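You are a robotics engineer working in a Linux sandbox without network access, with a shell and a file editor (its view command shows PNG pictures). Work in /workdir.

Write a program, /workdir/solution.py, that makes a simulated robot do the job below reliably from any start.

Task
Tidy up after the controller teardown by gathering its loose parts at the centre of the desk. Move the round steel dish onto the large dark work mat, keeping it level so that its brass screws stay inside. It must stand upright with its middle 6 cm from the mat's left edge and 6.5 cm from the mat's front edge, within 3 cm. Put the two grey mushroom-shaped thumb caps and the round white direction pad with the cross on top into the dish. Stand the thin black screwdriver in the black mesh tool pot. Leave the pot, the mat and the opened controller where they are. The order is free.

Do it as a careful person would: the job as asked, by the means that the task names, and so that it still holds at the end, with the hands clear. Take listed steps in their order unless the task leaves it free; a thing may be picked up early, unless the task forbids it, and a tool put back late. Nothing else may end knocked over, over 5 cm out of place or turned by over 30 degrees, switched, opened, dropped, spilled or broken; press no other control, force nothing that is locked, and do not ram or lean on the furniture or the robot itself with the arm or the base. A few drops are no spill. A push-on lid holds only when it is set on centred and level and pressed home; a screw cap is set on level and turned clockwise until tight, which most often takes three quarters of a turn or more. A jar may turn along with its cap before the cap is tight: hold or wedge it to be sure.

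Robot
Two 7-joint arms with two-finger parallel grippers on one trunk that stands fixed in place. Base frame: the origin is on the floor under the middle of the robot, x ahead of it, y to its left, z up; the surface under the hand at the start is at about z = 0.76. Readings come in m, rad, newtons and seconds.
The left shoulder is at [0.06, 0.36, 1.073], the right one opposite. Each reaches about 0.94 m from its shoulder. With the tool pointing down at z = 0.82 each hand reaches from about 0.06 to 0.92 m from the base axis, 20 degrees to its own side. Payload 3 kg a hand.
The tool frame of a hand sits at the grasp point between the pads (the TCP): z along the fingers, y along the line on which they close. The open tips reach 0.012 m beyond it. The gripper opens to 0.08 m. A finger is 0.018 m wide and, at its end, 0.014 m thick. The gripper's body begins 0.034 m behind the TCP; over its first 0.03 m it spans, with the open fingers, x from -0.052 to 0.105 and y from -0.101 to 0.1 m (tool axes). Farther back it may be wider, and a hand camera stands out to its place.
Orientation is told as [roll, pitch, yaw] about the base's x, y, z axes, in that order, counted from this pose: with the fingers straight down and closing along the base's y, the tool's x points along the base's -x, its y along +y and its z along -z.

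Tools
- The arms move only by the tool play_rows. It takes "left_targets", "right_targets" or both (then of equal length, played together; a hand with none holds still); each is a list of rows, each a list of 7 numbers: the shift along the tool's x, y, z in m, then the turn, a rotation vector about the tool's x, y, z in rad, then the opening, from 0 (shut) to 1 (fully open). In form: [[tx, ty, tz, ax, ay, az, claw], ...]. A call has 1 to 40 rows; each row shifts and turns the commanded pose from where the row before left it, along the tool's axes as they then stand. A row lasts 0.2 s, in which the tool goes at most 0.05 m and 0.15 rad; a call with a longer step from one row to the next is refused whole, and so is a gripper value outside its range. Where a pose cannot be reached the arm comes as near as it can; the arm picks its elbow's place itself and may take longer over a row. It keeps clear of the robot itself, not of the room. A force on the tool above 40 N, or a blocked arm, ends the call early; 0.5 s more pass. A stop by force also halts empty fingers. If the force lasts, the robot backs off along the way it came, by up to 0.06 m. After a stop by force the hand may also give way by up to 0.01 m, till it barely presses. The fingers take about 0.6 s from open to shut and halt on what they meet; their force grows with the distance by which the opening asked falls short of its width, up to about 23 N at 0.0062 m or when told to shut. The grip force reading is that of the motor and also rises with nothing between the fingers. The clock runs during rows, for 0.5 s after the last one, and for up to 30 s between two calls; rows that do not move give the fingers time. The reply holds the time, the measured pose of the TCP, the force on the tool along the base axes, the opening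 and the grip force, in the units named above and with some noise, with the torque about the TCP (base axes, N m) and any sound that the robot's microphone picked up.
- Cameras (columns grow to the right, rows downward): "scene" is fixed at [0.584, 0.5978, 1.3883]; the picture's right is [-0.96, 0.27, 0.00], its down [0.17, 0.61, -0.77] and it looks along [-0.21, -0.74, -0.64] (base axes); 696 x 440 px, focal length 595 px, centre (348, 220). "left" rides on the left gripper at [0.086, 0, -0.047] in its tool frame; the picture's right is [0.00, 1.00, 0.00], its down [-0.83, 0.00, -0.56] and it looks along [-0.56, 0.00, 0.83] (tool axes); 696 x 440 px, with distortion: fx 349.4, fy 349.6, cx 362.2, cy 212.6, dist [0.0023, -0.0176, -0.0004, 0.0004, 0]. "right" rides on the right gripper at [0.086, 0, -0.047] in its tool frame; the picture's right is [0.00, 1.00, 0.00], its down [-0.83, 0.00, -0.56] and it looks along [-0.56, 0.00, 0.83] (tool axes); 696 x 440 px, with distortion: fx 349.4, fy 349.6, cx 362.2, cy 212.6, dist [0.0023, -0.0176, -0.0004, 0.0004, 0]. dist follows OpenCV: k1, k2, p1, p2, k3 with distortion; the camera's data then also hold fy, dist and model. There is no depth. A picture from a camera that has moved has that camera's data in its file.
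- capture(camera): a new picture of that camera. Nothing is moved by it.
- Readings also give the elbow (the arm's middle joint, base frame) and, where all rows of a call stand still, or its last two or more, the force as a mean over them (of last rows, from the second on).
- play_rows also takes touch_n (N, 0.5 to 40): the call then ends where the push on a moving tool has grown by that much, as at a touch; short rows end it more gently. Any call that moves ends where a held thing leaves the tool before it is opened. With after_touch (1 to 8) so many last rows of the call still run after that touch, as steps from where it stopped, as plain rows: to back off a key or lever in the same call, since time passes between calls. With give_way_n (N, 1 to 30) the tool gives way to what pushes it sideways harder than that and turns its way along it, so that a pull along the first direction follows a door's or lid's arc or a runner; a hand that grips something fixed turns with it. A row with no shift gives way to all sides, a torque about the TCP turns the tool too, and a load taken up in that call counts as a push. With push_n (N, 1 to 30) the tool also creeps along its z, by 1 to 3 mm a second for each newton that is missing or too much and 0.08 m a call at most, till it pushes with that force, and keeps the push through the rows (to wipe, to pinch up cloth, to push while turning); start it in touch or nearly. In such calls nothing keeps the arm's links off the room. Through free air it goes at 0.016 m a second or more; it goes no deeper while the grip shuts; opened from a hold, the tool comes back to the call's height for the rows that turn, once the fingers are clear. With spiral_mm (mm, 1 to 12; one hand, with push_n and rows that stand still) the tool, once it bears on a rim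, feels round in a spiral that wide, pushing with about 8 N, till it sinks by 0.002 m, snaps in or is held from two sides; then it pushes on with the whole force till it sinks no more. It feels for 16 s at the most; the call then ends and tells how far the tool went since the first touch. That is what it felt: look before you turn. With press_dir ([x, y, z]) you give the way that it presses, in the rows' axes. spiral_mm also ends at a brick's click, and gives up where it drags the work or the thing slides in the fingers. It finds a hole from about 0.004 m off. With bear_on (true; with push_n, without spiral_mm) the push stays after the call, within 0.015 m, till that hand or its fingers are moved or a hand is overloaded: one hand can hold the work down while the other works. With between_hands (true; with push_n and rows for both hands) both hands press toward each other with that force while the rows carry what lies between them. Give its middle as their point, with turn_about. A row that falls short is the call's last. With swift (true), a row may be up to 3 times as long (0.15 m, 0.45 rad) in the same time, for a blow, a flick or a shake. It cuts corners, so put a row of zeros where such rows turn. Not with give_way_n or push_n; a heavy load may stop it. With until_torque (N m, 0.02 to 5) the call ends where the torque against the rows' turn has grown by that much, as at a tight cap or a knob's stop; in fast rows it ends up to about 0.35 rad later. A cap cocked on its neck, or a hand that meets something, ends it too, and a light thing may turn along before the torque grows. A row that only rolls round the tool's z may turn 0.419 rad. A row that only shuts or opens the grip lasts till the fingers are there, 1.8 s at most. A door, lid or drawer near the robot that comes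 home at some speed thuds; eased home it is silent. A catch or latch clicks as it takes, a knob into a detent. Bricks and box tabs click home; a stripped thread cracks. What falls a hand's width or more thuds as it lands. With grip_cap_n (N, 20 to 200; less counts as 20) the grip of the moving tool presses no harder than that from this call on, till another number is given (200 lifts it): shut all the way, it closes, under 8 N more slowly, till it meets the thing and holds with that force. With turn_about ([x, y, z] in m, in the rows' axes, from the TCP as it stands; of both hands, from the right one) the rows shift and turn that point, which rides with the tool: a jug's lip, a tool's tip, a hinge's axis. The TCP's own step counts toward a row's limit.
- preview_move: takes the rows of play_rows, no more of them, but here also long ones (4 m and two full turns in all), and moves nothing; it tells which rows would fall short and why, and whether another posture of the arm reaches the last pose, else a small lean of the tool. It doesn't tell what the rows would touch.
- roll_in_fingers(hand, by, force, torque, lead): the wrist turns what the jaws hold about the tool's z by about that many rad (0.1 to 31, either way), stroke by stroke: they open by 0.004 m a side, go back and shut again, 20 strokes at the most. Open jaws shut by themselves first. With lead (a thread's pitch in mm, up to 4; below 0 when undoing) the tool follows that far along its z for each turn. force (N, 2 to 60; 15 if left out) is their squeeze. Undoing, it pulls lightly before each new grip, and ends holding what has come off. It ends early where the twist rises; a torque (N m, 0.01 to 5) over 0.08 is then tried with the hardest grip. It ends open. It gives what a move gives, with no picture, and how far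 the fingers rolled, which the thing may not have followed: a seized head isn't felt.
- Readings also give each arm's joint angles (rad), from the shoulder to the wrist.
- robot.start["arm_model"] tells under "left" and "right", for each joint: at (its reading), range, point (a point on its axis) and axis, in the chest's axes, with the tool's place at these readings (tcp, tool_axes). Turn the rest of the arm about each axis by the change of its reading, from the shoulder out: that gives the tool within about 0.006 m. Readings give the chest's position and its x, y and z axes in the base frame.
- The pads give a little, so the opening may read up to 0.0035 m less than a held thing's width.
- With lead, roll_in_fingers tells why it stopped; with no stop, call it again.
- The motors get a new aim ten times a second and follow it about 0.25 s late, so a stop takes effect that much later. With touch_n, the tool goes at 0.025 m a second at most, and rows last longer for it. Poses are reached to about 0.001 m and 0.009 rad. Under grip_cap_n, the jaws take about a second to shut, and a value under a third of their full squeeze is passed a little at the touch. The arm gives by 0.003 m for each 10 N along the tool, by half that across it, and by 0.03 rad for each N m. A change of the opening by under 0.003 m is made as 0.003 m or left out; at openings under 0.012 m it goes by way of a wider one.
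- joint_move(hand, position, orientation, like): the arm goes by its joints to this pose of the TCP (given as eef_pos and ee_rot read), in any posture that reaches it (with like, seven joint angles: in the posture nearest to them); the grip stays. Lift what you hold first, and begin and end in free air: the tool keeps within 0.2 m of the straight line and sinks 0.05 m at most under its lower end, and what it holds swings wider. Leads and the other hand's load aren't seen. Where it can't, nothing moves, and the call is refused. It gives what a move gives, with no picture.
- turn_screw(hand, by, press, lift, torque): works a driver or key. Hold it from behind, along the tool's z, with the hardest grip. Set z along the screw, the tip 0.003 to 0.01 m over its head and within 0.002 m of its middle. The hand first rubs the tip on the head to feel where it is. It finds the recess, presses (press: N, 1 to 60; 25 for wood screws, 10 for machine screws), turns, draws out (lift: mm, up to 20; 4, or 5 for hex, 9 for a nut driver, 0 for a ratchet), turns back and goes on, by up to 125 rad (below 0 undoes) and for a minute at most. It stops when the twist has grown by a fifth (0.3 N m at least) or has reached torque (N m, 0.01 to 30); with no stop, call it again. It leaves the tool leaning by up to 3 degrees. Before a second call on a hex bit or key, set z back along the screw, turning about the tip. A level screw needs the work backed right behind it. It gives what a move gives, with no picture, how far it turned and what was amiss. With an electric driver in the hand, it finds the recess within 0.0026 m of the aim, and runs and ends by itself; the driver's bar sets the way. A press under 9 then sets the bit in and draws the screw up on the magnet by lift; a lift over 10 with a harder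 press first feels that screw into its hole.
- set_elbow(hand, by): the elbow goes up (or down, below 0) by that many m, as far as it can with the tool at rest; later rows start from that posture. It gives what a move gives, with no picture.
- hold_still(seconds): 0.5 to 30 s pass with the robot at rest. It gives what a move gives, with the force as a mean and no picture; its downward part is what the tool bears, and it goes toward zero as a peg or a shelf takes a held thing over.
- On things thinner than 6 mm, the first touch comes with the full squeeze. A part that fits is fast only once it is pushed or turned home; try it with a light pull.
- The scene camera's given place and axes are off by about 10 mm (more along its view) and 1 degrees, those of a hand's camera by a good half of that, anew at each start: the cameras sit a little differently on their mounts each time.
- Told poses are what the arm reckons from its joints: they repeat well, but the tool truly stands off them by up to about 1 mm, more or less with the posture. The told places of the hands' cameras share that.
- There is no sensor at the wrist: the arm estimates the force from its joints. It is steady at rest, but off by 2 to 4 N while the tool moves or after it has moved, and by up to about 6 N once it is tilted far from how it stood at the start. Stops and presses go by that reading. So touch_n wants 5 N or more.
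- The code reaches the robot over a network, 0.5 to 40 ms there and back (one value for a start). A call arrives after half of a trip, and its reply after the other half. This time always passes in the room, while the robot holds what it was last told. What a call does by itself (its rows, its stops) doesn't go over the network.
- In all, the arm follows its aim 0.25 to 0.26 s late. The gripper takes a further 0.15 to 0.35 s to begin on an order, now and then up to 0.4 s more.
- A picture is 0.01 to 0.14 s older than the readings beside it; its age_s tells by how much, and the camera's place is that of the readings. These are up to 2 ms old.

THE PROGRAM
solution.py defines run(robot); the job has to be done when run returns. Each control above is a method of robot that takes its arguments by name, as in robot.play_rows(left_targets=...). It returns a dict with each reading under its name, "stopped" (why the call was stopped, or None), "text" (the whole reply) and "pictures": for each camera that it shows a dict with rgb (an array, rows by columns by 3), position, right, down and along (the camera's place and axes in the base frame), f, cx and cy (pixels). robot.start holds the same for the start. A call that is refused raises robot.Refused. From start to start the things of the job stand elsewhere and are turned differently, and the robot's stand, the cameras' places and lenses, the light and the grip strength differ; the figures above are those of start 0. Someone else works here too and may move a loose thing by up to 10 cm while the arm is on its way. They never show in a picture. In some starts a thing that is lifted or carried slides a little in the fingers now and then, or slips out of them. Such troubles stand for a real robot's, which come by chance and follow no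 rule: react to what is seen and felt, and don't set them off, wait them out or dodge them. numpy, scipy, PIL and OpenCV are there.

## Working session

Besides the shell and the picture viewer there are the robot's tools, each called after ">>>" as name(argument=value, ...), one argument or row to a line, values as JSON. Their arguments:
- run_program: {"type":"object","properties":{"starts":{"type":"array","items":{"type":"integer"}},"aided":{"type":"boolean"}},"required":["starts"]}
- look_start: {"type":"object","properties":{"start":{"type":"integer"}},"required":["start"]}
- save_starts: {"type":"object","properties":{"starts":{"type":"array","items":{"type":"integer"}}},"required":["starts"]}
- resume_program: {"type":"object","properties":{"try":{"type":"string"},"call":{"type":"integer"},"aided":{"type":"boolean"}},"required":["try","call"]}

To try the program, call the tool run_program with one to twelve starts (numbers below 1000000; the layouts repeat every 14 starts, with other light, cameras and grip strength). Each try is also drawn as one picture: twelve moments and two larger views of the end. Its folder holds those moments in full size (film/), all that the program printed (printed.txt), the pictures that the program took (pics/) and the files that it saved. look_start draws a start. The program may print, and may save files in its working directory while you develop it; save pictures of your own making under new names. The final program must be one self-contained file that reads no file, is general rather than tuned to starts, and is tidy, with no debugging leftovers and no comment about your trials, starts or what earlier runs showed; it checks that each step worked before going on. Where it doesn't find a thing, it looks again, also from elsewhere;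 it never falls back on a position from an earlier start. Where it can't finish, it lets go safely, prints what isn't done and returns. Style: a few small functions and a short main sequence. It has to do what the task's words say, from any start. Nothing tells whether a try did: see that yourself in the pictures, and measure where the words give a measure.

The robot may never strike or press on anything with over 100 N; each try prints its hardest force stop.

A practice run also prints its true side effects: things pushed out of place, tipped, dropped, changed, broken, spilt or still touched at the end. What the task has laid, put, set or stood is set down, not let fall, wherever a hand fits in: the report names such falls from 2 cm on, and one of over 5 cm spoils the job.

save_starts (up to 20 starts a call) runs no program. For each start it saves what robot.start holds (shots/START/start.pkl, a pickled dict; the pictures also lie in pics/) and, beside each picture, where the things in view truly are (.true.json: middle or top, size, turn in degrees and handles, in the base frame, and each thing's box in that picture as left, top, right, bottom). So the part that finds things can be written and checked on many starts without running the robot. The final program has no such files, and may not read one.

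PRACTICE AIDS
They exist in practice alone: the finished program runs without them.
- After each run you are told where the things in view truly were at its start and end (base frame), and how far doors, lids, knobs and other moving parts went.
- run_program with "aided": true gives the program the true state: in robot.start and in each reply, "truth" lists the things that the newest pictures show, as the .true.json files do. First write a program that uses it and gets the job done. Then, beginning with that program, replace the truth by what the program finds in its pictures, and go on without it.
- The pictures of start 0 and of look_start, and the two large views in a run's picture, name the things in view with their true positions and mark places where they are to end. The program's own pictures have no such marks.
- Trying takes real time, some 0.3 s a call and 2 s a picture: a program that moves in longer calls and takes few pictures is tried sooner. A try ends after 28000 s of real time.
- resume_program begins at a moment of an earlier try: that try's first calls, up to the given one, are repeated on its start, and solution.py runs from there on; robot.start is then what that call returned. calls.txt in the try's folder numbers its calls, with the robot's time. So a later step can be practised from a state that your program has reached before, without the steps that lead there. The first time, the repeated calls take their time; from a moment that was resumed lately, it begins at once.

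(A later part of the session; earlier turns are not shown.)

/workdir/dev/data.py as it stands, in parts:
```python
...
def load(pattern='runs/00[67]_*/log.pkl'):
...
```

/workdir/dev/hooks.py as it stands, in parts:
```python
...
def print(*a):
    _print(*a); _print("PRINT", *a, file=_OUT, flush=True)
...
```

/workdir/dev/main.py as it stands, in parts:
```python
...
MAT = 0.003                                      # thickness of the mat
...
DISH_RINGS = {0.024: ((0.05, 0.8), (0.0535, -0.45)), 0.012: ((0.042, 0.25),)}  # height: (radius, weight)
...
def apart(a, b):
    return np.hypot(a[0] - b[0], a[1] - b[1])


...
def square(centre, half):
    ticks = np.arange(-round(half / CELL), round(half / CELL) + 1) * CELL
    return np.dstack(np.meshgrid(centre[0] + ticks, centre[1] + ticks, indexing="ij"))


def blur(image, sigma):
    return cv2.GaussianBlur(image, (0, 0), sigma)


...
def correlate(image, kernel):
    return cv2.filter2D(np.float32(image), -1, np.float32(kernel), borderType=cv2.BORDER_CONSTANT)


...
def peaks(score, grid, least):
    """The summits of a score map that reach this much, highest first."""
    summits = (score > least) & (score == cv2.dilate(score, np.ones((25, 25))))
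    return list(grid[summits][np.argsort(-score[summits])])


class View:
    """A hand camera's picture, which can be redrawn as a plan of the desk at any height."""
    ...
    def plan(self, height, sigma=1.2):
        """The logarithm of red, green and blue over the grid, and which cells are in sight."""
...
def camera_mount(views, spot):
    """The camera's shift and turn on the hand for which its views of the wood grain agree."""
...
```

```bash
cd /workdir && cut -c1-230 runs/008_start0/out.txt | grep -n -E "pick_part|preview|PRINT|find_parts|parts_in_dish|find_controller| T " | head -120
```

```text
34:      find_controller [array([ 0.785, -0.119])] score [] err 
43:      find_parts [array([ 0.551, -0.052])] score [] err [array([98.4, 82. ])]
44:      find_parts [array([0.811, 0.013]), array([ 0.85 , -0.125])] score [] err [array([ 334.9, -174.6]), array([397. ,   8.8])]
45:      find_parts [array([0.814, 0.253])] score [] err [array([338.1,  64.8])]
46:      find_parts [array([0.43 , 0.113]), array([0.476, 0.187])] score [] err [array([ 0.6, -2.9]), array([-0.3, -0.5])]
47:      find_parts [array([ 0.554, -0.044]), array([0.474, 0.188]), array([0.428, 0.113])] score [] err [array([101. ,  90.3]), array([-1.7, -0. ]), array([-0.5, -2.6])]
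48:      find_parts [array([0.475, 0.186]), array([0.429, 0.116])] score [] err [array([-1.2, -1.8]), array([0. , 0.2])]
49:24 40.7 l gather_part/pick_part/seek/look_at/travel [0.458 0.115 0.957] [-0. 15. -0.] w 0.0801 F [1. 1. 1.] q567 [0.1 1.  0.4]  
50:25 capture 10 gather_part/pick_part/seek/look_at
51:      find_parts [array([0.474, 0.185]), array([0.428, 0.115])] score [] err [array([-2.2, -2.8]), array([-0.6, -0.6])]
52:27 43.4 l gather_part/pick_part/close_in/approach/travel [0.427 0.115 0.84 ] [  0.   0. -19.] w 0.042 F [0. 1. 0.] q567 [-0.2  0.4  0.4]  
53:28 capture 11 gather_part/pick_part/close_in
54:      find_parts [array([0.427, 0.116]), array([0.473, 0.185])] score [] err [array([-1.6,  0. ]), array([-3.5, -2.9])]
55:29 46.6 l gather_part/pick_part [0.429 0.116 0.773] [ -0.   0. -19.] w 0.042 F [ 2. -0.  1.] q567 [-0.3  0.2  0.5]  
56:30 48.5 l gather_part/pick_part/take/grip [0.429 0.116 0.773] [ -0.   0. -19.] w 0.0097 F [ 1. -0.  0.] q567 [-0.3  0.2  0.5]  
58:        T cap0 [0.551, -0.047, 0.822] yaw -6.0 tilt 1 in tool [-0.     0.     0.003]
62:        T cap0 [0.549, -0.041, 0.818] yaw -5.0 tilt 1 in tool [-0.    -0.001  0.003]
64:        T cap0 [0.55, -0.042, 0.787] yaw -5.0 tilt 1 in tool [ 0.    -0.     0.003]
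66:        T cap0 [0.549, -0.042, 0.784] yaw -5.0 tilt 0 in tool [ 0.    -0.001  0.006]
71:      parts_in_dish [array([ 0.551, -0.044]), array([ 0.569, -0.009]), array([ 0.514, -0.039]), array([0.532, 0.008])] score [0.69 0.38 0.36 0.33] err 
72:PRINT in dish 0 4
73:39 62.9 l gather_part/pick_part/seek/look_at/travel [0.492 0.187 0.959] [-0. 12. -0.] w 0.0317 F [ 1. -1.  0.] q567 [0.1 1.  0.3]  
74:40 capture 14 gather_part/pick_part/seek/look_at
75:      find_parts [array([0.475, 0.187])] score [] err [array([-1.4, -0.6])]
76:42 65.2 l gather_part/pick_part/close_in/approach/travel [0.474 0.188 0.84 ] [ 0.  0. -7.] w 0.0418 F [ 0. -0.  0.] q567 [-0.1  0.4  0.3]  
77:43 capture 15 gather_part/pick_part/close_in
78:      find_parts [array([0.473, 0.188])] score [] err [array([-2.9, -0.5])]
79:44 68.4 l gather_part/pick_part [0.475 0.187 0.774] [ 0.  0. -7.] w 0.0418 F [ 1. -0.  0.] q567 [-0.2  0.2  0.4]  
80:45 70.1 l gather_part/pick_part/take/grip [0.475 0.187 0.774] [ 0. -0. -7.] w 0.0231 F [ 1.  0. -0.] q567 [-0.2  0.2  0.4]  
82:        T pad [0.565, -0.021, 0.814] yaw 125.0 tilt 1 in tool [-0.001  0.     0.01 ]
86:        T pad [0.521, -0.026, 0.811] yaw 126.0 tilt 0 in tool [-0.001  0.     0.01 ]
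88:        T pad [0.521, -0.026, 0.78] yaw 126.0 tilt 0 in tool [-0.001  0.     0.01 ]
90:        T pad [0.52, -0.026, 0.78] yaw 121.0 tilt 9 in tool [0.    0.001 0.01 ]
95:      parts_in_dish [array([ 0.519, -0.028]), array([ 0.549, -0.043]), array([ 0.567, -0.008]), array([0.53 , 0.009])] score [0.68 0.63 0.36 0.31] err 
96:PRINT in dish 4 4
97:54 83.6 l gather_part/pick_part/seek/look_at/travel [0.75  0.014 0.955] [-0. -5.  0.] w 0.035 F [-0.  0.  0.] q567 [-0.2  1.1  0.5]  
98:55 capture 18 gather_part/pick_part/seek/look_at
99:      find_parts [array([ 0.836, -0.129])] score [] err [array([288.8, -86.6])]
100:56 85.7 l gather_part/pick_part/seek/look_at/travel [0.749 0.252 0.955] [ 0. -6.  0.] w 0.035 F [-0.  0. -1.] q567 [-0.1  0.9  0.2]  
101:57 capture 19 gather_part/pick_part/seek/look_at
102:      find_parts [array([0.86, 0.26])] score [] err [array([312.6, 302.4])]
103:58 86.9 l gather_part/pick_part/seek/look_at/travel [0.75  0.261 0.954] [-0. -6.  0.] w 0.035 F [ 1. -0. -0.] q567 [-0.1  0.9  0.2]  
104:59 capture 20 gather_part/pick_part/seek/look_at
105:      find_parts [array([0.86, 0.26])] score [] err [array([312.7, 302. ])]
106:60 preview left hand would fall short: row 5 (row 5: the arm is stretched; short by 0.021 m and 0.0 rad; no clear posture reaches the last pose from here; it does with the tool turned by [0.07, -0.524, 0.0] rad about the base axes
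107:61 preview left hand would fall short: row 3, 5 (row 3: the arm is stretched; short by 0.003 m and 0.0 rad; no clear posture reaches the last pose from here; it does with the tool turned by [-0.07, -0.524, 0.0] rad about the base 
108:62 preview left hand would fall short: row 5 (row 5: the arm is stretched; short by 0.021 m and 0.0 rad; no clear posture reaches the last pose from here; it does with the tool turned by [0.209, -0.489, 0.0] rad about the base axe
109:63 preview left hand would fall short: row 7 (row 7: the arm is stretched; short by 0.011 m and 0.0 rad; no clear posture reaches the last pose from here; it does with the tool turned by [0.209, -0.489, 0.0] rad about the base axe
110:64 preview left hand would fall short: row 5, 7 (row 5: the arm is stretched; short by 0.003 m and 0.0 rad; no clear posture reaches the last pose from here; it does with the tool turned by [0.07, -0.524, 0.0] rad about the base a
111:65 preview left hand would fall short: row 3, 5 (row 3: the arm is stretched; short by 0.003 m and 0.0 rad; no clear posture reaches the last pose from here; it does with the tool turned by [-0.07, -0.524, 0.0] rad about the base 
112:66 preview left hand would fall short: row 7 (row 7: the arm is stretched; short by 0.011 m and 0.0 rad; no clear posture reaches the last pose from here; it does with the tool turned by [-0.07, -0.524, 0.0] rad about the base axe
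113:67 preview left hand would fall short: row 5 (row 5: the arm is stretched; short by 0.021 m and 0.0 rad; no clear posture reaches the last pose from here; it does with the tool turned by [0.209, -0.489, 0.0] rad about the base axe
114:68 preview left hand would fall short: row 3, 5 (row 3: the arm is stretched; short by 0.003 m and 0.0 rad; no clear posture reaches the last pose from here; it does with the tool turned by [-0.314, -0.419, 0.0] rad about the base
115:69 preview left hand would fall short: row 7 (row 7: the arm is stretched; short by 0.021 m and 0.0 rad; no clear posture reaches the last pose from here; it does with the tool turned by [0.07, -0.524, 0.0] rad about the base axes
116:70 preview left hand would fall short: row 5 (row 5: the arm is stretched; short by 0.021 m and 0.0 rad; no clear posture reaches the last pose from here; it does with the tool turned by [0.07, -0.524, 0.0] rad about the base axes
117:71 preview left hand would fall short: row 6 (row 6: the arm is stretched; short by 0.021 m and 0.0 rad; no clear posture reaches the last pose from here; it does with the tool turned by [-0.192, -0.489, 0.0] rad about the base ax
118:72 preview left hand would fall short: row 4, 6 (row 4: the arm is stretched; short by 0.003 m and 0.0 rad; no clear posture reaches the last pose from here; it does with the tool turned by [0.209, -0.489, 0.0] rad about the base 
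119:73 preview left hand would fall short: row 3, 5 (row 3: the arm is stretched; short by 0.003 m and 0.0 rad; no clear posture reaches the last pose from here; it does with the tool turned by [-0.07, -0.524, 0.0] rad about the base 
120:74 preview left hand would fall short: row 6 (row 6: the arm is stretched; short by 0.021 m and 0.0 rad; no clear posture reaches the last pose from here; it does with the tool turned by [0.07, -0.524, 0.0] rad about the base axes
121:PRINT putting a part in the dish: the left hand has no way to get at it
124:77 96.3 l gather_part/pick_part/seek/look_at/travel [0.752 0.016 0.954] [ 0. -5.  0.] w 0.035 F [1. 0. 0.] q567 [-0.4  1.1  0.6]  
125:78 capture 21 gather_part/pick_part/seek/look_at
126:      find_parts [array([ 0.835, -0.13 ])] score [] err [array([288.2, -87.6])]
127:79 98.4 l gather_part/pick_part/seek/look_at/travel [0.749 0.252 0.954] [-0. -6. -0.] w 0.035 F [ 1.  0. -1.] q567 [-0.3  0.9  0.3]  
128:80 capture 22 gather_part/pick_part/seek/look_at
129:      find_parts [array([0.86, 0.26])] score [] err [array([312.9, 302.4])]
130:81 99.6 l gather_part/pick_part/seek/look_at/travel [0.75  0.261 0.954] [ 0. -5.  0.] w 0.035 F [1. 0. 0.] q567 [-0.3  0.9  0.3]  
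131:82 capture 23 gather_part/pick_part/seek/look_at
132:      find_parts [array([0.859, 0.261])] score [] err [array([312.1, 302.6])]
133:83 preview left hand would fall short: row 5 (row 5: the arm is stretched; short by 0.011 m and 0.0 rad; no clear posture reaches the last pose from here; it does with the tool turned by [0.07, -0.524, 0.0] rad about the base axes
134:84 preview left hand would fall short: row 5 (row 5: the arm is stretched; short by 0.021 m and 0.0 rad; no clear posture reaches the last pose from here; it does with the tool turned by [0.314, -0.419, 0.0] rad about the base axe
135:85 preview left hand would fall short: row 5 (row 5: the arm is stretched; short by 0.021 m and 0.0 rad; no clear posture reaches the last pose from here; it does with the tool turned by [0.209, -0.489, 0.0] rad about the base axe
136:86 preview left hand would fall short: row 7 (row 7: the arm is stretched; short by 0.021 m and 0.0 rad; no clear posture reaches the last pose from here; it does with the tool turned by [0.209, -0.489, 0.0] rad about the base axe
137:87 preview left hand would fall short: row 7 (row 7: the arm is stretched; short by 0.011 m and 0.0 rad; no clear posture reaches the last pose from here; it does with the tool turned by [0.07, -0.524, 0.0] rad about the base axes
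138:88 preview left hand would fall short: row 5 (row 5: the arm is stretched; short by 0.021 m and 0.0 rad; no clear posture reaches the last pose from here; it does with the tool turned by [-0.419, -0.314, 0.0] rad about the base ax
139:89 preview left hand would fall short: row 7 (row 7: the arm is stretched; short by 0.011 m and 0.0 rad; no clear posture reaches the last pose from here; it does with the tool turned by [0.314, -0.419, 0.0] rad about the base axe
140:90 preview left hand would fall short: row 5 (row 5: the arm is stretched; short by 0.021 m and 0.0 rad; no clear posture reaches the last pose from here; it does with the tool turned by [0.209, -0.489, 0.0] rad about the base axe
141:91 preview left hand would fall short: row 5 (row 5: the arm is stretched; short by 0.021 m and 0.0 rad; no clear posture reaches the last pose from here; it does with the tool turned by [-0.314, -0.419, 0.0] rad about the base ax
142:92 preview left hand would fall short: row 7 (row 7: the arm is stretched; short by 0.011 m and 0.0 rad; no clear posture reaches the last pose from here; it does with the tool turned by [0.07, -0.524, 0.0] rad about the base axes
143:93 preview left hand would fall short: row 5 (row 5: the arm is stretched; short by 0.011 m and 0.0 rad; no clear posture reaches the last pose from here; it does with the tool turned by [0.07, -0.524, 0.0] rad about the base axes
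144:94 preview left hand would fall short: row 6 (row 6: the arm is stretched; short by 0.021 m and 0.0 rad; no clear posture reaches the last pose from here; it does with the tool turned by [-0.192, -0.489, 0.0] rad about the base ax
145:95 preview left hand would fall short: row 6 (row 6: the arm is stretched; short by 0.011 m and 0.0 rad; no clear posture reaches the last pose from here; it does with the tool turned by [0.209, -0.489, 0.0] rad about the base axe
146:96 preview left hand would fall short: row 5 (row 5: the arm is stretched; short by 0.021 m and 0.0 rad; no clear posture reaches the last pose from here; it does with the tool turned by [0.314, -0.419, 0.0] rad about the base axe
147:97 preview left hand would fall short: row 6 (row 6: the arm is stretched; short by 0.011 m and 0.0 rad; no clear posture reaches the last pose from here; it does with the tool turned by [0.07, -0.524, 0.0] rad about the base axes
148:PRINT putting a part in the dish: the left hand has no way to get at it
151:100 109.7 l gather_part/pick_part/seek/look_at/travel [0.75  0.013 0.957] [ 0. -6.  0.] w 0.035 F [1. 0. 0.] q567 [-0.7  1.2  0.8]  
152:101 capture 24 gather_part/pick_part/seek/look_at
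153:      find_parts [] score [] err []
154:102 112.6 l gather_part/pick_part/seek/look_at/travel [0.751 0.253 0.953] [ 0. -6.  0.] w 0.035 F [ 1. -1. -0.] q567 [-0.6  1.   0.5]  
155:103 capture 25 gather_part/pick_part/seek/look_at
156:      find_parts [array([0.859, 0.26 ])] score [] err [array([312.5, 302.1])]
157:104 113.8 l gather_part/pick_part/seek/look_at/travel [0.749 0.26  0.955] [-0. -6.  0.] w 0.035 F [ 0.  0. -1.] q567 [-0.6  1.   0.5]  
158:105 capture 26 gather_part/pick_part/seek/look_at
159:      find_parts [array([0.859, 0.261])] score [] err [array([312.2, 302.5])]
160:106 preview left hand would fall short: row 5 (row 5: the arm is stretched; short by 0.011 m and 0.0 rad; no clear posture reaches the last pose from here; it does with the tool turned by [0.07, -0.524, 0.0] rad about the base axe
161:107 preview left hand would fall short: row 5 (row 5: the arm is stretched; short by 0.011 m and 0.0 rad; no clear posture reaches the last pose from here; it does with the tool turned by [0.314, -0.419, 0.0] rad about the base ax
162:108 preview left hand would fall short: row 5 (row 5: the arm is stretched; short by 0.011 m and 0.0 rad; no clear posture reaches the last pose from here; it does with the tool turned by [0.209, -0.489, 0.0] rad about the base ax
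163:109 preview left hand would fall short: row 7 (row 7: the arm is stretched; short by 0.011 m and 0.0 rad; no clear posture reaches the last pose from here; it does with the tool turned by [0.209, -0.489, 0.0] rad about the base ax
164:110 preview left hand would fall short: row 7 (row 7: the arm is stretched; short by 0.011 m and 0.0 rad; no clear posture reaches the last pose from here; it does with the tool turned by [0.07, -0.524, 0.0] rad about the base axe
165:111 preview left hand would fall short: row 5 (row 5: the arm is stretched; short by 0.011 m and 0.0 rad; no clear posture reaches the last pose from here; it does with the tool turned by [-0.07, -0.524, 0.0] rad about the base ax
166:112 preview left hand would fall short: row 7 (row 7: the arm is stretched; short by 0.011 m and 0.0 rad; no clear posture reaches the last pose from here; it does with the tool turned by [0.314, -0.419, 0.0] rad about the base ax
167:113 preview left hand would fall short: row 5 (row 5: the arm is stretched; short by 0.011 m and 0.0 rad; no clear posture reaches the last pose from here; it does with the tool turned by [0.209, -0.489, 0.0] rad about the base ax
168:114 preview left hand would fall short: row 5 (row 5: the arm is stretched; short by 0.011 m and 0.0 rad; no clear posture reaches the last pose from here; it does with the tool turned by [-0.314, -0.419, 0.0] rad about the base a
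169:115 preview left hand would fall short: row 7 (row 7: the arm is stretched; short by 0.021 m and 0.0 rad; no clear posture reaches the last pose from here; it does with the tool turned by [0.07, -0.524, 0.0] rad about the base axe
170:116 preview left hand would fall short: row 5 (row 5: the arm is stretched; short by 0.011 m and 0.0 rad; no clear posture reaches the last pose from here; it does with the tool turned by [0.07, -0.524, 0.0] rad about the base axe
171:117 preview left hand would fall short: row 6 (row 6: the arm is stretched; short by 0.011 m and 0.0 rad; no clear posture reaches the last pose from here; it does with the tool turned by [-0.192, -0.489, 0.0] rad about the base a
172:118 preview left hand would fall short: row 6 (row 6: the arm is stretched; short by 0.011 m and 0.0 rad; no clear posture reaches the last pose from here; it does with the tool turned by [0.209, -0.489, 0.0] rad about the base ax
173:119 preview left hand would fall short: row 5 (row 5: the arm is stretched; short by 0.021 m and 0.0 rad; no clear posture reaches the last pose from here; it does with the tool turned by [0.314, -0.419, 0.0] rad about the base ax
174:120 preview left hand would fall short: row 6 (row 6: the arm is stretched; short by 0.021 m and 0.0 rad; no clear posture reaches the last pose from here; it does with the tool turned by [0.07, -0.524, 0.0] rad about the base axe
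175:PRINT putting a part in the dish: the left hand has no way to get at it
178:123 123.3 l gather_part/pick_part/seek/look_at/travel [0.751 0.015 0.954] [-0. -5.  0.] w 0.035 F [ 1. -0. -0.] q567 [0.8 1.2 0.2]  
179:124 capture 27 gather_part/pick_part/seek/look_at
180:      find_parts [array([0.817, 0.247]), array([ 0.835, -0.129])] score [] err [array([270.1, 289.3]), array([287.9, -86.8])]
181:125 125.5 l gather_part/pick_part/seek/look_at/travel [0.751 0.247 0.955] [ 0. -6. -0.] w 0.035 F [ 1. -0. -0.] q567 [ 0.8  1.1 -0.3]  
182:126 capture 28 gather_part/pick_part/seek/look_at
183:      find_parts [array([0.86 , 0.261])] score [] err [array([312.6, 302.6])]
184:127 126.7 l gather_part/pick_part/seek/look_at/travel [0.75  0.26  0.954] [ 0. -6. -0.] w 0.035 F [ 2. -0. -2.] q567 [ 0.8  1.1 -0.3]  
185:128 capture 29 gather_part/pick_part/seek/look_at
186:      find_parts [array([0.86, 0.26])] score [] err [array([312.8, 302.3])]
187:129 preview left hand would fall short: row 3, 4, 5 (row 3: the arm is stretched; short by 0.005 m and 0.0 rad; no clear posture reaches the last pose from here; it does with the tool turned by [0.07, -0.524, 0.0] rad about the ba
```

View /workdir/runs/008_start0/film.png

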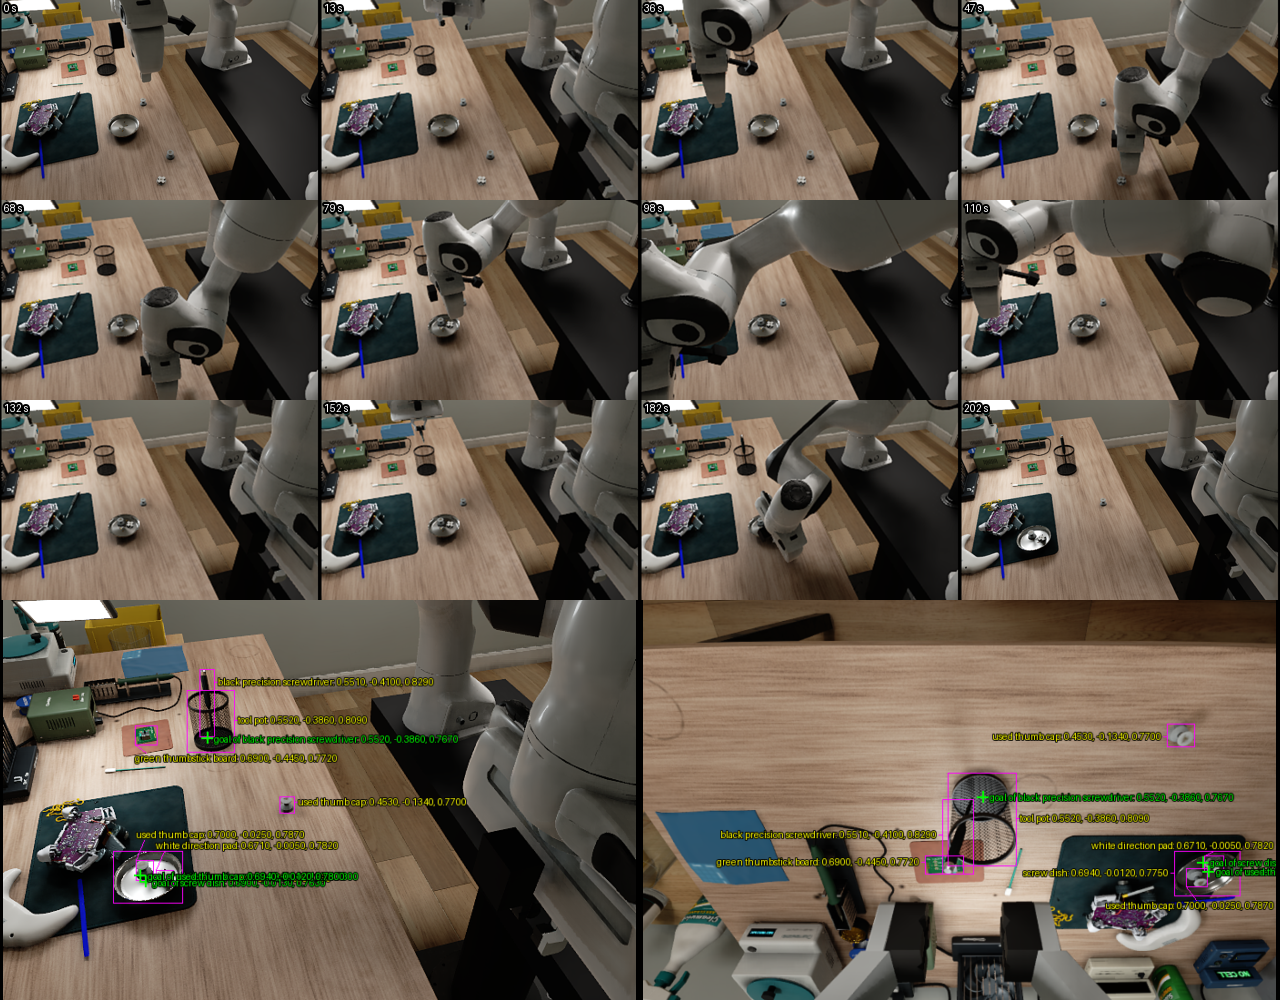

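```bash
cd /workdir && cat > dev/show.py <<'EOF'
import sys, pickle, cv2, numpy as np
run, out, cols, scale = sys.argv[1], sys.argv[2], int(sys.argv[3]), float(sys.argv[4])
L = pickle.load(open(f'runs/{run}/log.pkl', 'rb'))
ims = []
for k in map(int, sys.argv[5:]):
    im = cv2.resize(np.ascontiguousarray(L[k]['pic']['rgb'][..., ::-1]), None, fx=scale, fy=scale, interpolation=cv2.INTER_AREA)
    cv2.putText(im, f"{k} {L[k]['tag'][-40:]}", (4, 14), 0, 0.45, (0, 255, 255), 1)
    ims.append(im)
while len(ims) % cols: ims.append(0 * ims[0])
cv2.imwrite(out, np.vstack([np.hstack(ims[i:i + cols]) for i in range(0, len(ims), cols)]))
EOF
python3 dev/show.py 008_start0 dev/g.png 2 0.9 5 7 18 20 13 17; grep -n capture runs/008_start0/out.txt | head -20
python3 - <<'EOF'
import json,glob
for s in range(14):
    f=glob.glob(f'/workdir/shots/{s}/pics/*scene.true.json') or glob.glob(f'/workdir/shots/{s}/**/*scene*.true.json',recursive=True)
    T=json.load(open(f[0]))
    if isinstance(T,dict): T=T.get('things',T)
    print(s,[(t['name'][:12],t.get('centre',t.get('top'))[:2]) for t in T if any(k in t['name'] for k in ('cap','pad','mat'))])
EOF
```

```text
4:4 capture 0 survey
6:6 capture 1 survey
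8:8 capture 2 survey
14:10 capture 3 seek/look_at
22:13 capture 4 survey
24:15 capture 5 survey
26:17 capture 6 survey
29:19 capture 7 seek/look_at
32:21 capture 8 seek/look_at
41:23 capture 9 seek/look_at
50:25 capture 10 gather_part/pick_part/seek/look_at
53:28 capture 11 gather_part/pick_part/close_in
59:32 capture 12 gather_part/drop_off_part/close_in
69:38 capture 13 gather_part/look_into_dish/seek/look_at
74:40 capture 14 gather_part/pick_part/seek/look_at
77:43 capture 15 gather_part/pick_part/close_in
83:47 capture 16 gather_part/drop_off_part/close_in
93:53 capture 17 gather_part/look_into_dish/seek/look_at
98:55 capture 18 gather_part/pick_part/seek/look_at
101:57 capture 19 gather_part/pick_part/seek/look_at
0 [('black work m', [0.693, -0.01]), ('white direct', [0.476, 0.188]), ('used thumb c', [0.429, 0.116]), ('used thumb c', [0.453, -0.134]), ('silicone hea', [0.688, -0.438])]
1 [('black work m', [0.643, 0.04]), ('white direct', [0.538, -0.073]), ('used thumb c', [0.378, -0.042]), ('used thumb c', [0.496, -0.149]), ('silicone hea', [0.638, -0.388])]
2 [('black work m', [0.693, 0.09]), ('white direct', [0.498, 0.198]), ('used thumb c', [0.552, -0.016]), ('used thumb c', [0.609, -0.009]), ('silicone hea', [0.688, -0.338])]
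3 [('black work m', [0.693, 0.09]), ('white direct', [0.537, 0.283]), ('used thumb c', [0.401, 0.181]), ('used thumb c', [0.362, 0.036]), ('work mat', [0.753, -0.003])]
4 [('black work m', [0.643, 0.04]), ('white direct', [0.408, 0.25]), ('used thumb c', [0.551, 0.058]), ('used thumb c', [0.363, -0.133])]
5 [('black work m', [0.693, 0.04]), ('white direct', [0.576, -0.065]), ('used thumb c', [0.4, 0.304]), ('used thumb c', [0.45, -0.085])]
6 [('black work m', [0.743, 0.04]), ('white direct', [0.461, -0.103]), ('used thumb c', [0.629, 0.102]), ('used thumb c', [0.634, -0.081]), ('work mat', [0.803, -0.053])]
7 [('black work m', [0.643, 0.04]), ('white direct', [0.36, 0.032]), ('used thumb c', [0.544, 0.065]), ('used thumb c', [0.431, -0.041])]
8 [('black work m', [0.693, -0.01]), ('white direct', [0.549, 0.023]), ('used thumb c', [0.36, 0.242]), ('used thumb c', [0.395, -0.159]), ('open ink pad', [0.765, 0.365]), ('silicone hea', [0.688, -0.438])]
9 [('black work m', [0.693, -0.01]), ('white direct', [0.375, -0.151]), ('used thumb c', [0.371, -0.025]), ('used thumb c', [0.512, -0.032]), ('work mat', [0.753, -0.103])]
10 [('black work m', [0.693, -0.01]), ('white direct', [0.391, 0.205]), ('used thumb c', [0.435, 0.253]), ('used thumb c', [0.533, -0.008]), ('work mat', [0.753, -0.103])]
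11 [('black work m', [0.693, -0.01]), ('white direct', [0.452, -0.097]), ('used thumb c', [0.361, -0.036]), ('used thumb c', [0.447, -0.173]), ('work mat', [0.753, -0.103])]
12 [('black work m', [0.743, 0.09]), ('white direct', [0.646, -0.037]), ('used thumb c', [0.643, 0.089]), ('used thumb c', [0.449, 0.073])]
13 [('black work m', [0.743, -0.01]), ('white direct', [0.515, 0.054]), ('used thumb c', [0.622, 0.0]), ('used thumb c', [0.439, -0.145])]
```

View /workdir/dev/g.png

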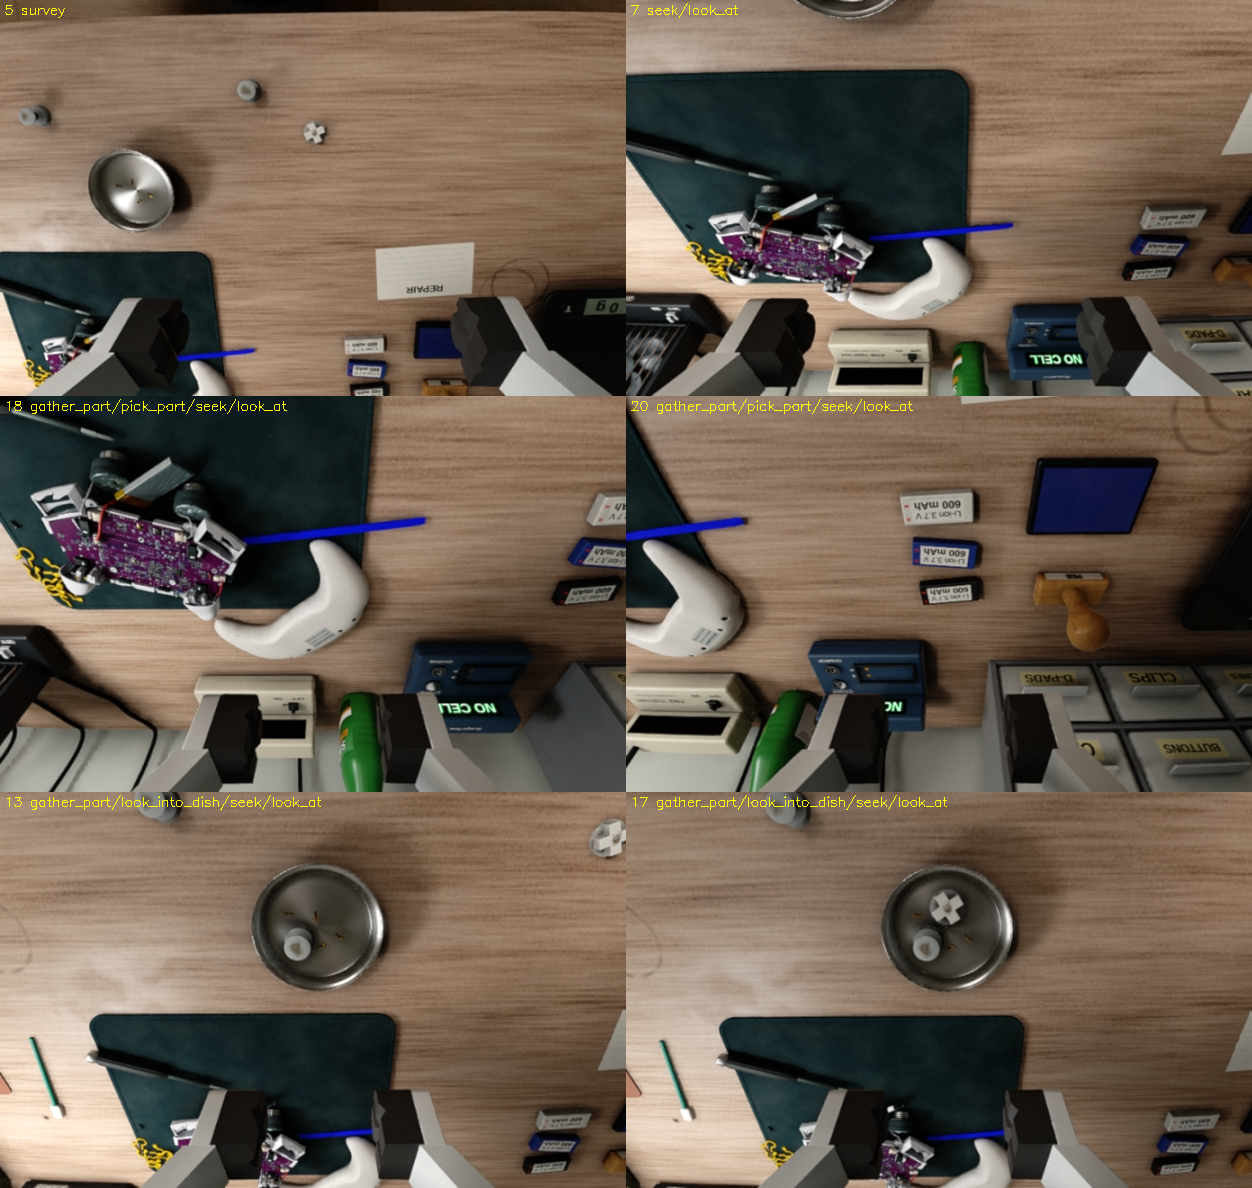

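```bash
cd /workdir && cat dev/data.py && cat dev/t_main.py | head -40 && python3 - <<'EOF'
import pickle
L=pickle.load(open('runs/006_start1/log.pkl','rb'))
print([l.get('tag') for l in L])
EOF
grep -n -A3 "look_into_dish/seek/look_at$" runs/008_start0/out.txt | cut -c1-200 | tail -8; sed -n 1,48p runs/008_start0/out.txt | cut -c1-200
```

```text
import sys,glob,pickle,os; sys.path.insert(0,'dev')
import numpy as np
from vis0 import calibrate
def load(pattern='runs/00[67]_*/log.pkl'):
    out=[]
    for f in sorted(glob.glob(pattern)):
        L=pickle.load(open(f,'rb'))
        c=f.replace('log.pkl','mounts.pkl')
        if os.path.exists(c): M=pickle.load(open(c,'rb'))
        else:
            M={}
            for h,y in (('left',0.2),('right',-0.2)):
                P=[l['pic'] for l in L if l['tag']=='survey' and l['hand']==h]
                M[h]=calibrate(P,[0.51,y])[0][:6] if len(P)==3 else np.zeros(6)
            pickle.dump(M,open(c,'wb'))
        for i,l in enumerate(L):
            l['mount']=M[l['hand']]; l['run']=f[5:15]; l['i']=i; out.append(l)
    return out
import sys,time; sys.path.insert(0,'dev')
from data import load
import main; from main import *
np.set_printoptions(precision=3,suppress=True,linewidth=200)
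D=load('runs/006_*/log.pkl')
pk=main.peaks; last=[]
def peaks(s,g,l):
    last.append(s.max()); return pk(s,g,l)
main.peaks=peaks
for run in [] and sorted({d['run'] for d in D}):
    for h,y in (('left',.2),('right',-.2)):
        ds=[d for d in D if d['run']==run and d['tag']=='survey' and d['hand']==h]
        print(run,h,camera_mount([View(d['pic'],np.zeros(6)) for d in ds],(0.51,y))*1000,ds[0]['mount']*1000)
res={}
for d in D:
    v=View(d['pic'],d['mount']); T=d['truth']; tag=d['tag'].split()[0] if d['tag'].startswith(('over','hover')) else d['tag']
    for k,f,tags in (('dish',find_dish,('survey','dish held','dish check','dish pre','final','pot','driver')),('pot',find_pot,('survey','pot','pot held','pot check','dish check','driver')),('driver',find_driver,('survey','driver','driver hover','pot check','mat'))):
        if tag in tags and k in T:
            last.clear(); o=f(v); e=apart(o[0],T[k]['centre'])*1000 if o else 99
            res.setdefault((k,tag,bool(e<20)),[]).append((max(last),e))
    if tag in ('over','hover'):
        k=d['tag'].split()[1]; p=nearest(find_parts(v),T[k]['centre']); res.setdefault((k[:3],tag,True),[]).append((0,apart(p,T[k]['centre'])*1000))
    if tag=='mat': print(find_mat(v),T['mat']['top'],find_controller(v))
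for k,x in sorted(res.items()): print(k,len(x),np.min(x,0),np.max(x,0))
['survey', 'survey', 'survey', 'survey', 'survey', 'survey', 'pot', 'driver', 'driver hover', 'pot held', 'upright', 'insert', 'released', 'pot check', 'over pad', 'hover pad', 'gripped pad', 'dish held', 'placed', 'dish check', 'over cap0', 'hover cap0', 'gripped cap0', 'dish held', 'placed', 'dish check', 'over cap1', 'hover cap1', 'gripped cap1', 'dish held', 'placed', 'dish check', 'mat', 'dish pre', 'dish lifted', 'dish carried', 'final']
94-      find_dish [array([ 0.538, -0.023])] score [0.51 0.15 0.15 0.13] err [-1.4  3.4]
95-      parts_in_dish [array([ 0.519, -0.028]), array([ 0.549, -0.043]), array([ 0.567, -0.008]), array([0.53 , 0.009])] score [0.68 0.63 0.36 0.31] err 
96-PRINT in dish 4 4
--
261:179 capture 37 move_dish/look_into_dish/seek/look_at
262-      find_dish [array([ 0.693, -0.012])] score [0.71 0.23 0.2  0.19] err [-1.  0.]
263-      parts_in_dish [array([ 0.671, -0.007]), array([ 0.706, -0.026]), array([0.704, 0.019])] score [0.66 0.61 0.34] err 
264-180 201.9 l park/travel [0.379 0.4   1.088] [-1. -0.  0.] w 0.0158 F [ 0.  0. -0.] q567 [ 0.5  1.3 -0.6]  
1 2.5 r park/travel [ 0.379 -0.4    1.09 ] [0. 0. 0.] w 0.0801 F [-0.  0. -2.] q567 [-0.1  1.2 -0.1]  
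2 5.6 l park/travel [0.38  0.401 1.09 ] [-0.  0. -0.] w 0.0801 F [ 1.  0. -0.] q567 [-0.2  1.2  0. ]  
3 7.7 r survey [ 0.443 -0.146  1.008] [  0.  -4. -55.] w 0.0801 F [-1.  0. -1.] q567 [0.1 0.9 1.4]  
4 capture 0 survey
5 10.2 r survey [ 0.507 -0.2    1.065] [ 0. 18.  0.] w 0.0801 F [-0. -1. -1.] q567 [0.1 1.4 0.3]  
6 capture 1 survey
7 12.7 r survey [ 0.443 -0.255  1.009] [ 0. -4. 55.] w 0.0801 F [-0. -0. -1.] q567 [ 0.1  0.8 -0.8]  
8 capture 2 survey
      camera_mount [ 0.002 -0.003 -0.005  0.     0.005 -0.002] score [] err 
      find_pot [array([ 0.549, -0.381])] score [0.44 0.18 0.16 0.15] err [-3.3  4. ]
      find_pot [array([ 0.549, -0.382])] score [0.63 0.33 0.19 0.16] err [-2.9  2.7]
      find_pot [] score [0.28 0.16 0.16 0.16] err 
9 17.1 r seek/look_at/travel [ 0.545 -0.381  0.959] [ 0.  6. -0.] w 0.0801 F [-1. -0. -2.] q567 [-0.   0.9 -0. ]  
10 capture 3 seek/look_at
      find_pot [array([ 0.55 , -0.384])] score [0.74 0.2  0.19 0.19] err [-1.6  1.2]
      find_driver [] score [0.34 0.34 0.31 0.31] err 
      find_driver [array([ 0.694, -0.188, 72.   ])] score [0.72 0.37 0.35 0.32] err [-3.3 -1. ]
      find_driver [] score [0.29 0.29 0.27 0.25] err 
      find_driver [array([ 0.694, -0.185, 72.   ]), array([  0.778,  -0.151, 340.   ])] score [0.78 0.57 0.43 0.35] err [-3.   1.8]
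11 23.3 r park/travel [ 0.379 -0.399  1.09 ] [ 0. -0.  0.] w 0.0801 F [ 1. -1. -2.] q567 [ 0.1  1.2 -0.2]  
12 25.4 l survey [0.443 0.146 1.008] [ 0. -4. 55.] w 0.0801 F [-0.  2. -0.] q567 [0.  0.9 1.5]  
13 capture 4 survey
14 28.0 l survey [0.506 0.201 1.065] [-0. 18. -0.] w 0.0801 F [-1. -1.  1.] q567 [0.1 1.4 0.3]  
15 capture 5 survey
16 30.5 l survey [0.443 0.254 1.009] [ -0.  -3. -55.] w 0.0801 F [ 2. -0.  1.] q567 [ 0.   0.8 -0.7]  
17 capture 6 survey
      camera_mount [ 0.003  0.001  0.009  0.001 -0.004  0.009] score [] err 
18 34.3 l seek/look_at/travel [0.641 0.031 0.956] [ 0. -4.  0.] w 0.0801 F [ 0.  0. -1.] q567 [-0.2  0.9  0.7]  
19 capture 7 seek/look_at
      find_mat [array([ 0.694, -0.013,  0.629], dtype=float32)] score [] err 
20 35.7 l seek/look_at/travel [ 0.651 -0.013  0.954] [-0. -5.  0.] w 0.0801 F [-0.  2. -1.] q567 [-0.2  0.9  0.7]  
21 capture 8 seek/look_at
      find_mat [array([ 0.694, -0.013,  0.629], dtype=float32)] score [] err 
      find_controller [array([ 0.785, -0.119])] score [] err 
      find_dish [] score [0.21 0.2  0.2  0.2 ] err 
      find_dish [] score [0.2  0.2  0.18 0.18] err 
      find_dish [] score [0.25 0.15 0.14 0.12] err 
      find_dish [array([ 0.538, -0.023])] score [0.57 0.13 0.1  0.09] err [-2.8  4.5]
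      find_dish [] score [0.16 0.16 0.13 0.12] err 
22 38.4 l seek/look_at/travel [ 0.537 -0.024  0.96 ] [0. 7. 0.] w 0.0801 F [ 1.  0. -1.] q567 [-0.1  1.   0.7]  
23 capture 9 seek/look_at
      find_dish [array([ 0.542, -0.023])] score [0.53 0.14 0.14 0.13] err [1.5 4.4]
      find_parts [array([ 0.551, -0.052])] score [] err [array([98.4, 82. ])]
      find_parts [array([0.811, 0.013]), array([ 0.85 , -0.125])] score [] err [array([ 334.9, -174.6]), array([397. ,   8.8])]
      find_parts [array([0.814, 0.253])] score [] err [array([338.1,  64.8])]
      find_parts [array([0.43 , 0.113]), array([0.476, 0.187])] score [] err [array([ 0.6, -2.9]), array([-0.3, -0.5])]
      find_parts [array([ 0.554, -0.044]), array([0.474, 0.188]), array([0.428, 0.113])] score [] err [array([101. ,  90.3]), array([-1.7, -0. ]), array([-0.5, -2.6])]
      find_parts [array([0.475, 0.186]), array([0.429, 0.116])] score [] err [array([-1.2, -1.8]), array([0. , 0.2])]
```

```bash
cd /workdir && cat > dev/data2.py <<'EOF'
import sys,glob,pickle,os,re; sys.path.insert(0,'/workdir/dev')
import numpy as np
import main
def load(pattern):
    for f in sorted(glob.glob(f'/workdir/runs/{pattern}/log.pkl')):
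        L=pickle.load(open(f,'rb'))
        c=f.replace('log.pkl','mounts.pkl')
        if os.path.exists(c): M=pickle.load(open(c,'rb'))
        else:
            M={}
            for h,y in (('left',0.2),('right',-0.2)):
                P=[l['pic'] for l in L if l['tag'].endswith('survey') and l['hand']==h][:3]
                M[h]=main.camera_mount([main.View(p,np.zeros(6)) for p in P],(0.48,y)) if len(P)==3 else np.zeros(6)
            pickle.dump(M,open(c,'wb'))
        for i,l in enumerate(L):
            l['mount']=M[l['hand']]; l['run']=f.split('/')[-2]; l['i']=i
            yield l
def view(d): return main.View(d['pic'],d['mount'])
def crop(d,centre,half,height,zoom=3):
    import cv2
    v=view(d); v.grid=main.square(centre,half)
    im=np.exp(np.moveaxis(v.plan(height,0.3)[0],0,-1))[...,::-1]
    return cv2.resize(np.uint8(np.clip(im,0,255)),None,fx=zoom,fy=zoom,interpolation=cv2.INTER_CUBIC)
def sheet(ims,cols,out='/workdir/dev/g.png'):
    import cv2
    ims=list(ims)
    while len(ims)%cols: ims.append(0*ims[0])
    cv2.imwrite(out,np.vstack([np.hstack(ims[i:i+cols]) for i in range(0,len(ims),cols)]))
EOF
cat > dev/t_dish.py <<'EOF'
from data2 import *
import cv2
ims=[]
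for d in list(load('008_*'))+list(load('006_*')):
    if d['tag'] in('dish check','final') or 'look_into' in d['tag'] or (d['run'][:3]=='008' and d['i']==9):
        c=d['truth']['dish']['centre']
        im=crop(d,c,0.06,c[2]-0.76+0.012,2)
        cv2.circle(im,(121,121),100,(0,0,255),1)
        cv2.putText(im,f"{d['run']} {d['i']}",(2,12),0,0.4,(0,255,255),1)
        ims.append(im)
sheet(ims,5)
EOF
cd dev && python3 t_dish.py
```

```text
(no output)
```

View /workdir/dev/g.png

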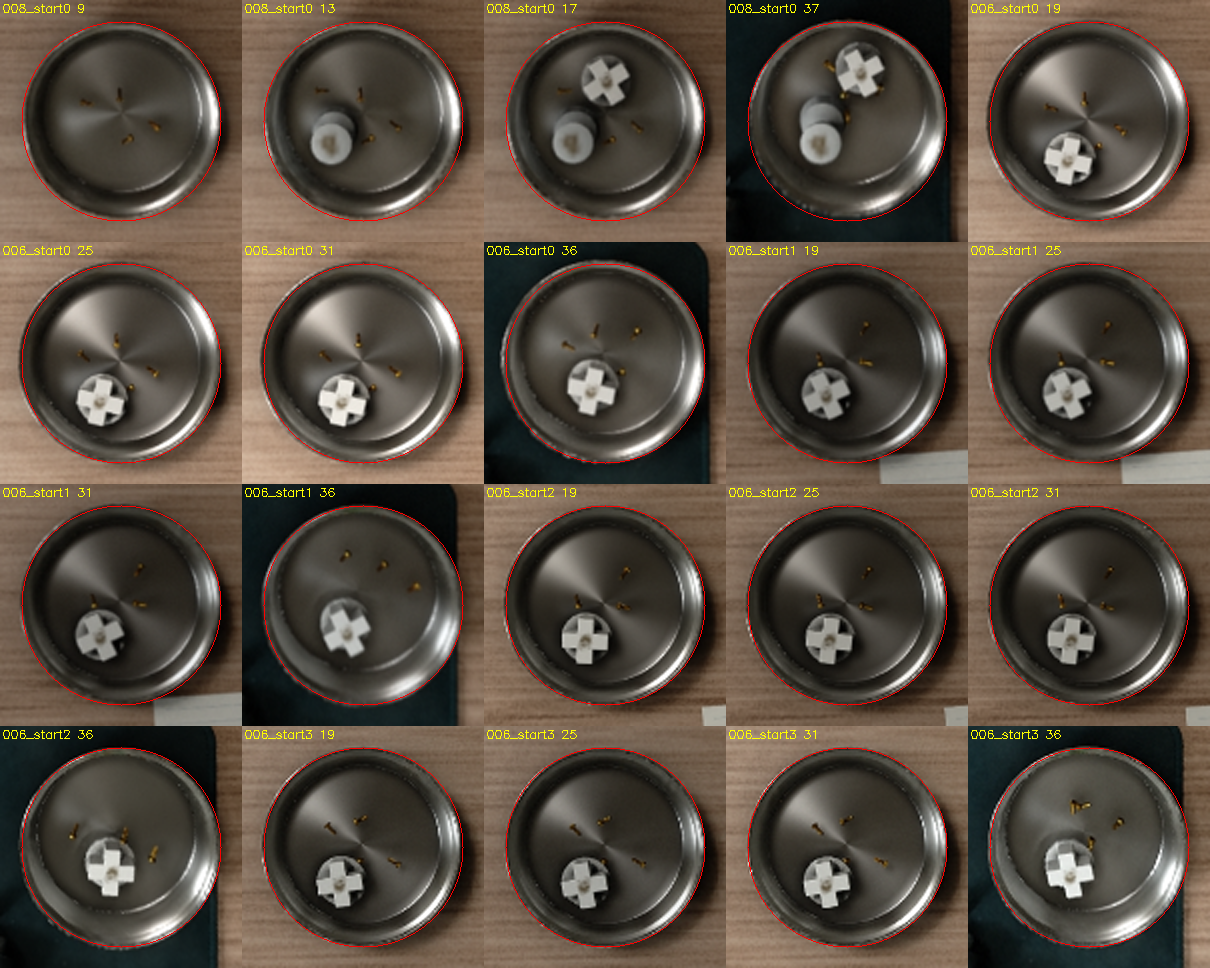

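```bash
cd /workdir/dev && cat > t_round.py <<'EOF'
from data2 import *
from main import *
np.set_printoptions(precision=2,suppress=True,linewidth=200)
def make(gain, eps=0.6):
    def roundness(view, rings, floor=0):
        offset, score = square((0, 0), 0.058) @ [1, 1j], 0
        for height, circles in rings.items():
            logs, seen = view.plan(floor + height, 0.7)
            tones = logs.mean(0), gain * blur(logs[0] - logs[1:].mean(0), 0.7)
            slopes = np.array([cv2.Sobel(tone, -1, 0, 1) + 1j * cv2.Sobel(tone, -1, 1, 0) for tone in tones])
            edges = seen * (slopes ** 2).sum(0) / ((np.abs(slopes) ** 2).sum(0) + eps ** 2)
            bands = [(np.exp(-((np.abs(offset) - radius) / 0.0013) ** 2), weight) for radius, weight in circles]
            kernel = sum(weight * band / band.sum() for band, weight in bands) * np.exp(2j * np.angle(offset))
            score = score + correlate(edges.real, kernel.real) + correlate(edges.imag, kernel.imag)
        return score
    return roundness
D=[d for d in list(load('008_*'))+list(load('006_*')) if d['tag'] in('dish check','final','dish held','dish pre') or 'look_into' in d['tag'] or (d['run'][:3]=='008' and d['i'] in (9,12,16,35,36))]
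for gain,eps in ((0,.6),(3,.6),(5,.6),(5,.8)):
    main.roundness=make(gain,eps); E=[];S=[]
    for d in D:
        v=view(d); v.grid=square(d['truth']['dish']['centre'],0.08)
        s=np.maximum(main.roundness(v,DISH_RINGS),main.roundness(v,DISH_RINGS,MAT)); p=peaks(s,v.grid,0.05)[0]
        E.append(apart(p,d['truth']['dish']['centre'])*1000); S.append(s.max())
    print(gain,eps,np.sort(E)[::-1][:10],np.mean(E),np.sort(S)[:8],np.mean(S))
main.roundness=make(0)
for d in D:
    if 'check' in d['tag'] or 'final' in d['tag'] or 'look_into' in d['tag']:
        c=d['truth']['dish']['centre']; v=view(d); v.grid=square(c,0.06); out=[]
        for rings in ({0.033:((0.0095,1),)},{0.033:((0.0105,1),)},{0.02:((0.012,1),)}):
            s=main.roundness(v,rings,c[2]-0.772)*(apart(v.grid.T,c).T<0.034)
            out.append(np.sort(s[(s>0.05)&(s==cv2.dilate(s,np.ones((19,19))))])[::-1][:3])
        print(d['run'],d['i'],*out)
EOF
python3 t_round.py
```

```text
0 0.6 [5.83 4.12 4.12 3.61 3.61 3.16 3.16 3.16 3.16 3.16] 1.56445906656174 [0.21 0.22 0.24 0.25 0.29 0.31 0.4  0.4 ] 0.48683515
3 0.6 [5.39 3.16 3.16 3.   2.83 2.24 2.24 2.   2.   2.  ] 1.3166784364177362 [0.34 0.34 0.35 0.36 0.37 0.38 0.47 0.48] 0.57181394
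5 0.6 [5.39 3.   2.83 2.83 2.24 2.24 2.24 2.   2.   2.  ] 1.2498215919061393 [0.36 0.37 0.37 0.39 0.39 0.4  0.49 0.5 ] 0.59929955
5 0.8 [5.39 3.   2.24 2.24 2.24 2.24 2.24 2.   2.   1.41] 1.205558973603147 [0.34 0.35 0.35 0.36 0.37 0.38 0.46 0.47] 0.57355833
008_start0 13 [0.76 0.33 0.24] [0.65 0.34 0.26] [0.52 0.33 0.27]
008_start0 17 [0.77 0.38 0.3 ] [0.67 0.37 0.24] [0.57 0.56 0.32]
008_start0 37 [0.76 0.39 0.33] [0.67 0.41 0.38] [0.46 0.46 0.35]
006_start0 19 [0.42 0.36 0.27] [0.48 0.43 0.26] [0.63 0.42 0.27]
006_start0 25 [0.43 0.37 0.28] [0.48 0.43 0.26] [0.64 0.42 0.26]
006_start0 31 [0.42 0.37 0.29] [0.49 0.43 0.27] [0.63 0.42 0.27]
006_start0 36 [0.39 0.28 0.28] [0.41 0.3  0.3 ] [0.47 0.31 0.29]
006_start1 19 [0.45 0.4  0.25] [0.47 0.45 0.27] [0.63 0.43 0.28]
006_start1 25 [0.45 0.39 0.24] [0.48 0.45 0.26] [0.62 0.44 0.26]
006_start1 31 [0.46 0.39 0.25] [0.49 0.46 0.27] [0.64 0.44 0.27]
006_start1 36 [0.29 0.25 0.21] [0.48 0.23 0.22] [0.53 0.23 0.23]
006_start2 19 [0.45 0.38 0.26] [0.48 0.45 0.27] [0.62 0.43 0.27]
006_start2 25 [0.45 0.35 0.25] [0.48 0.45 0.27] [0.65 0.44 0.28]
006_start2 31 [0.45 0.35 0.25] [0.48 0.45 0.26] [0.65 0.43 0.27]
006_start2 36 [0.41 0.23 0.21] [0.46 0.22 0.21] [0.49 0.25 0.21]
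006_start3 19 [0.43 0.4  0.27] [0.5  0.37 0.26] [0.64 0.35 0.26]
006_start3 25 [0.44 0.43 0.27] [0.51 0.38 0.26] [0.6  0.36 0.25]
006_start3 31 [0.43 0.43 0.28] [0.49 0.39 0.28] [0.59 0.37 0.26]
006_start3 36 [0.3  0.27 0.18] [0.46 0.19 0.19] [0.53 0.21 0.2 ]
```

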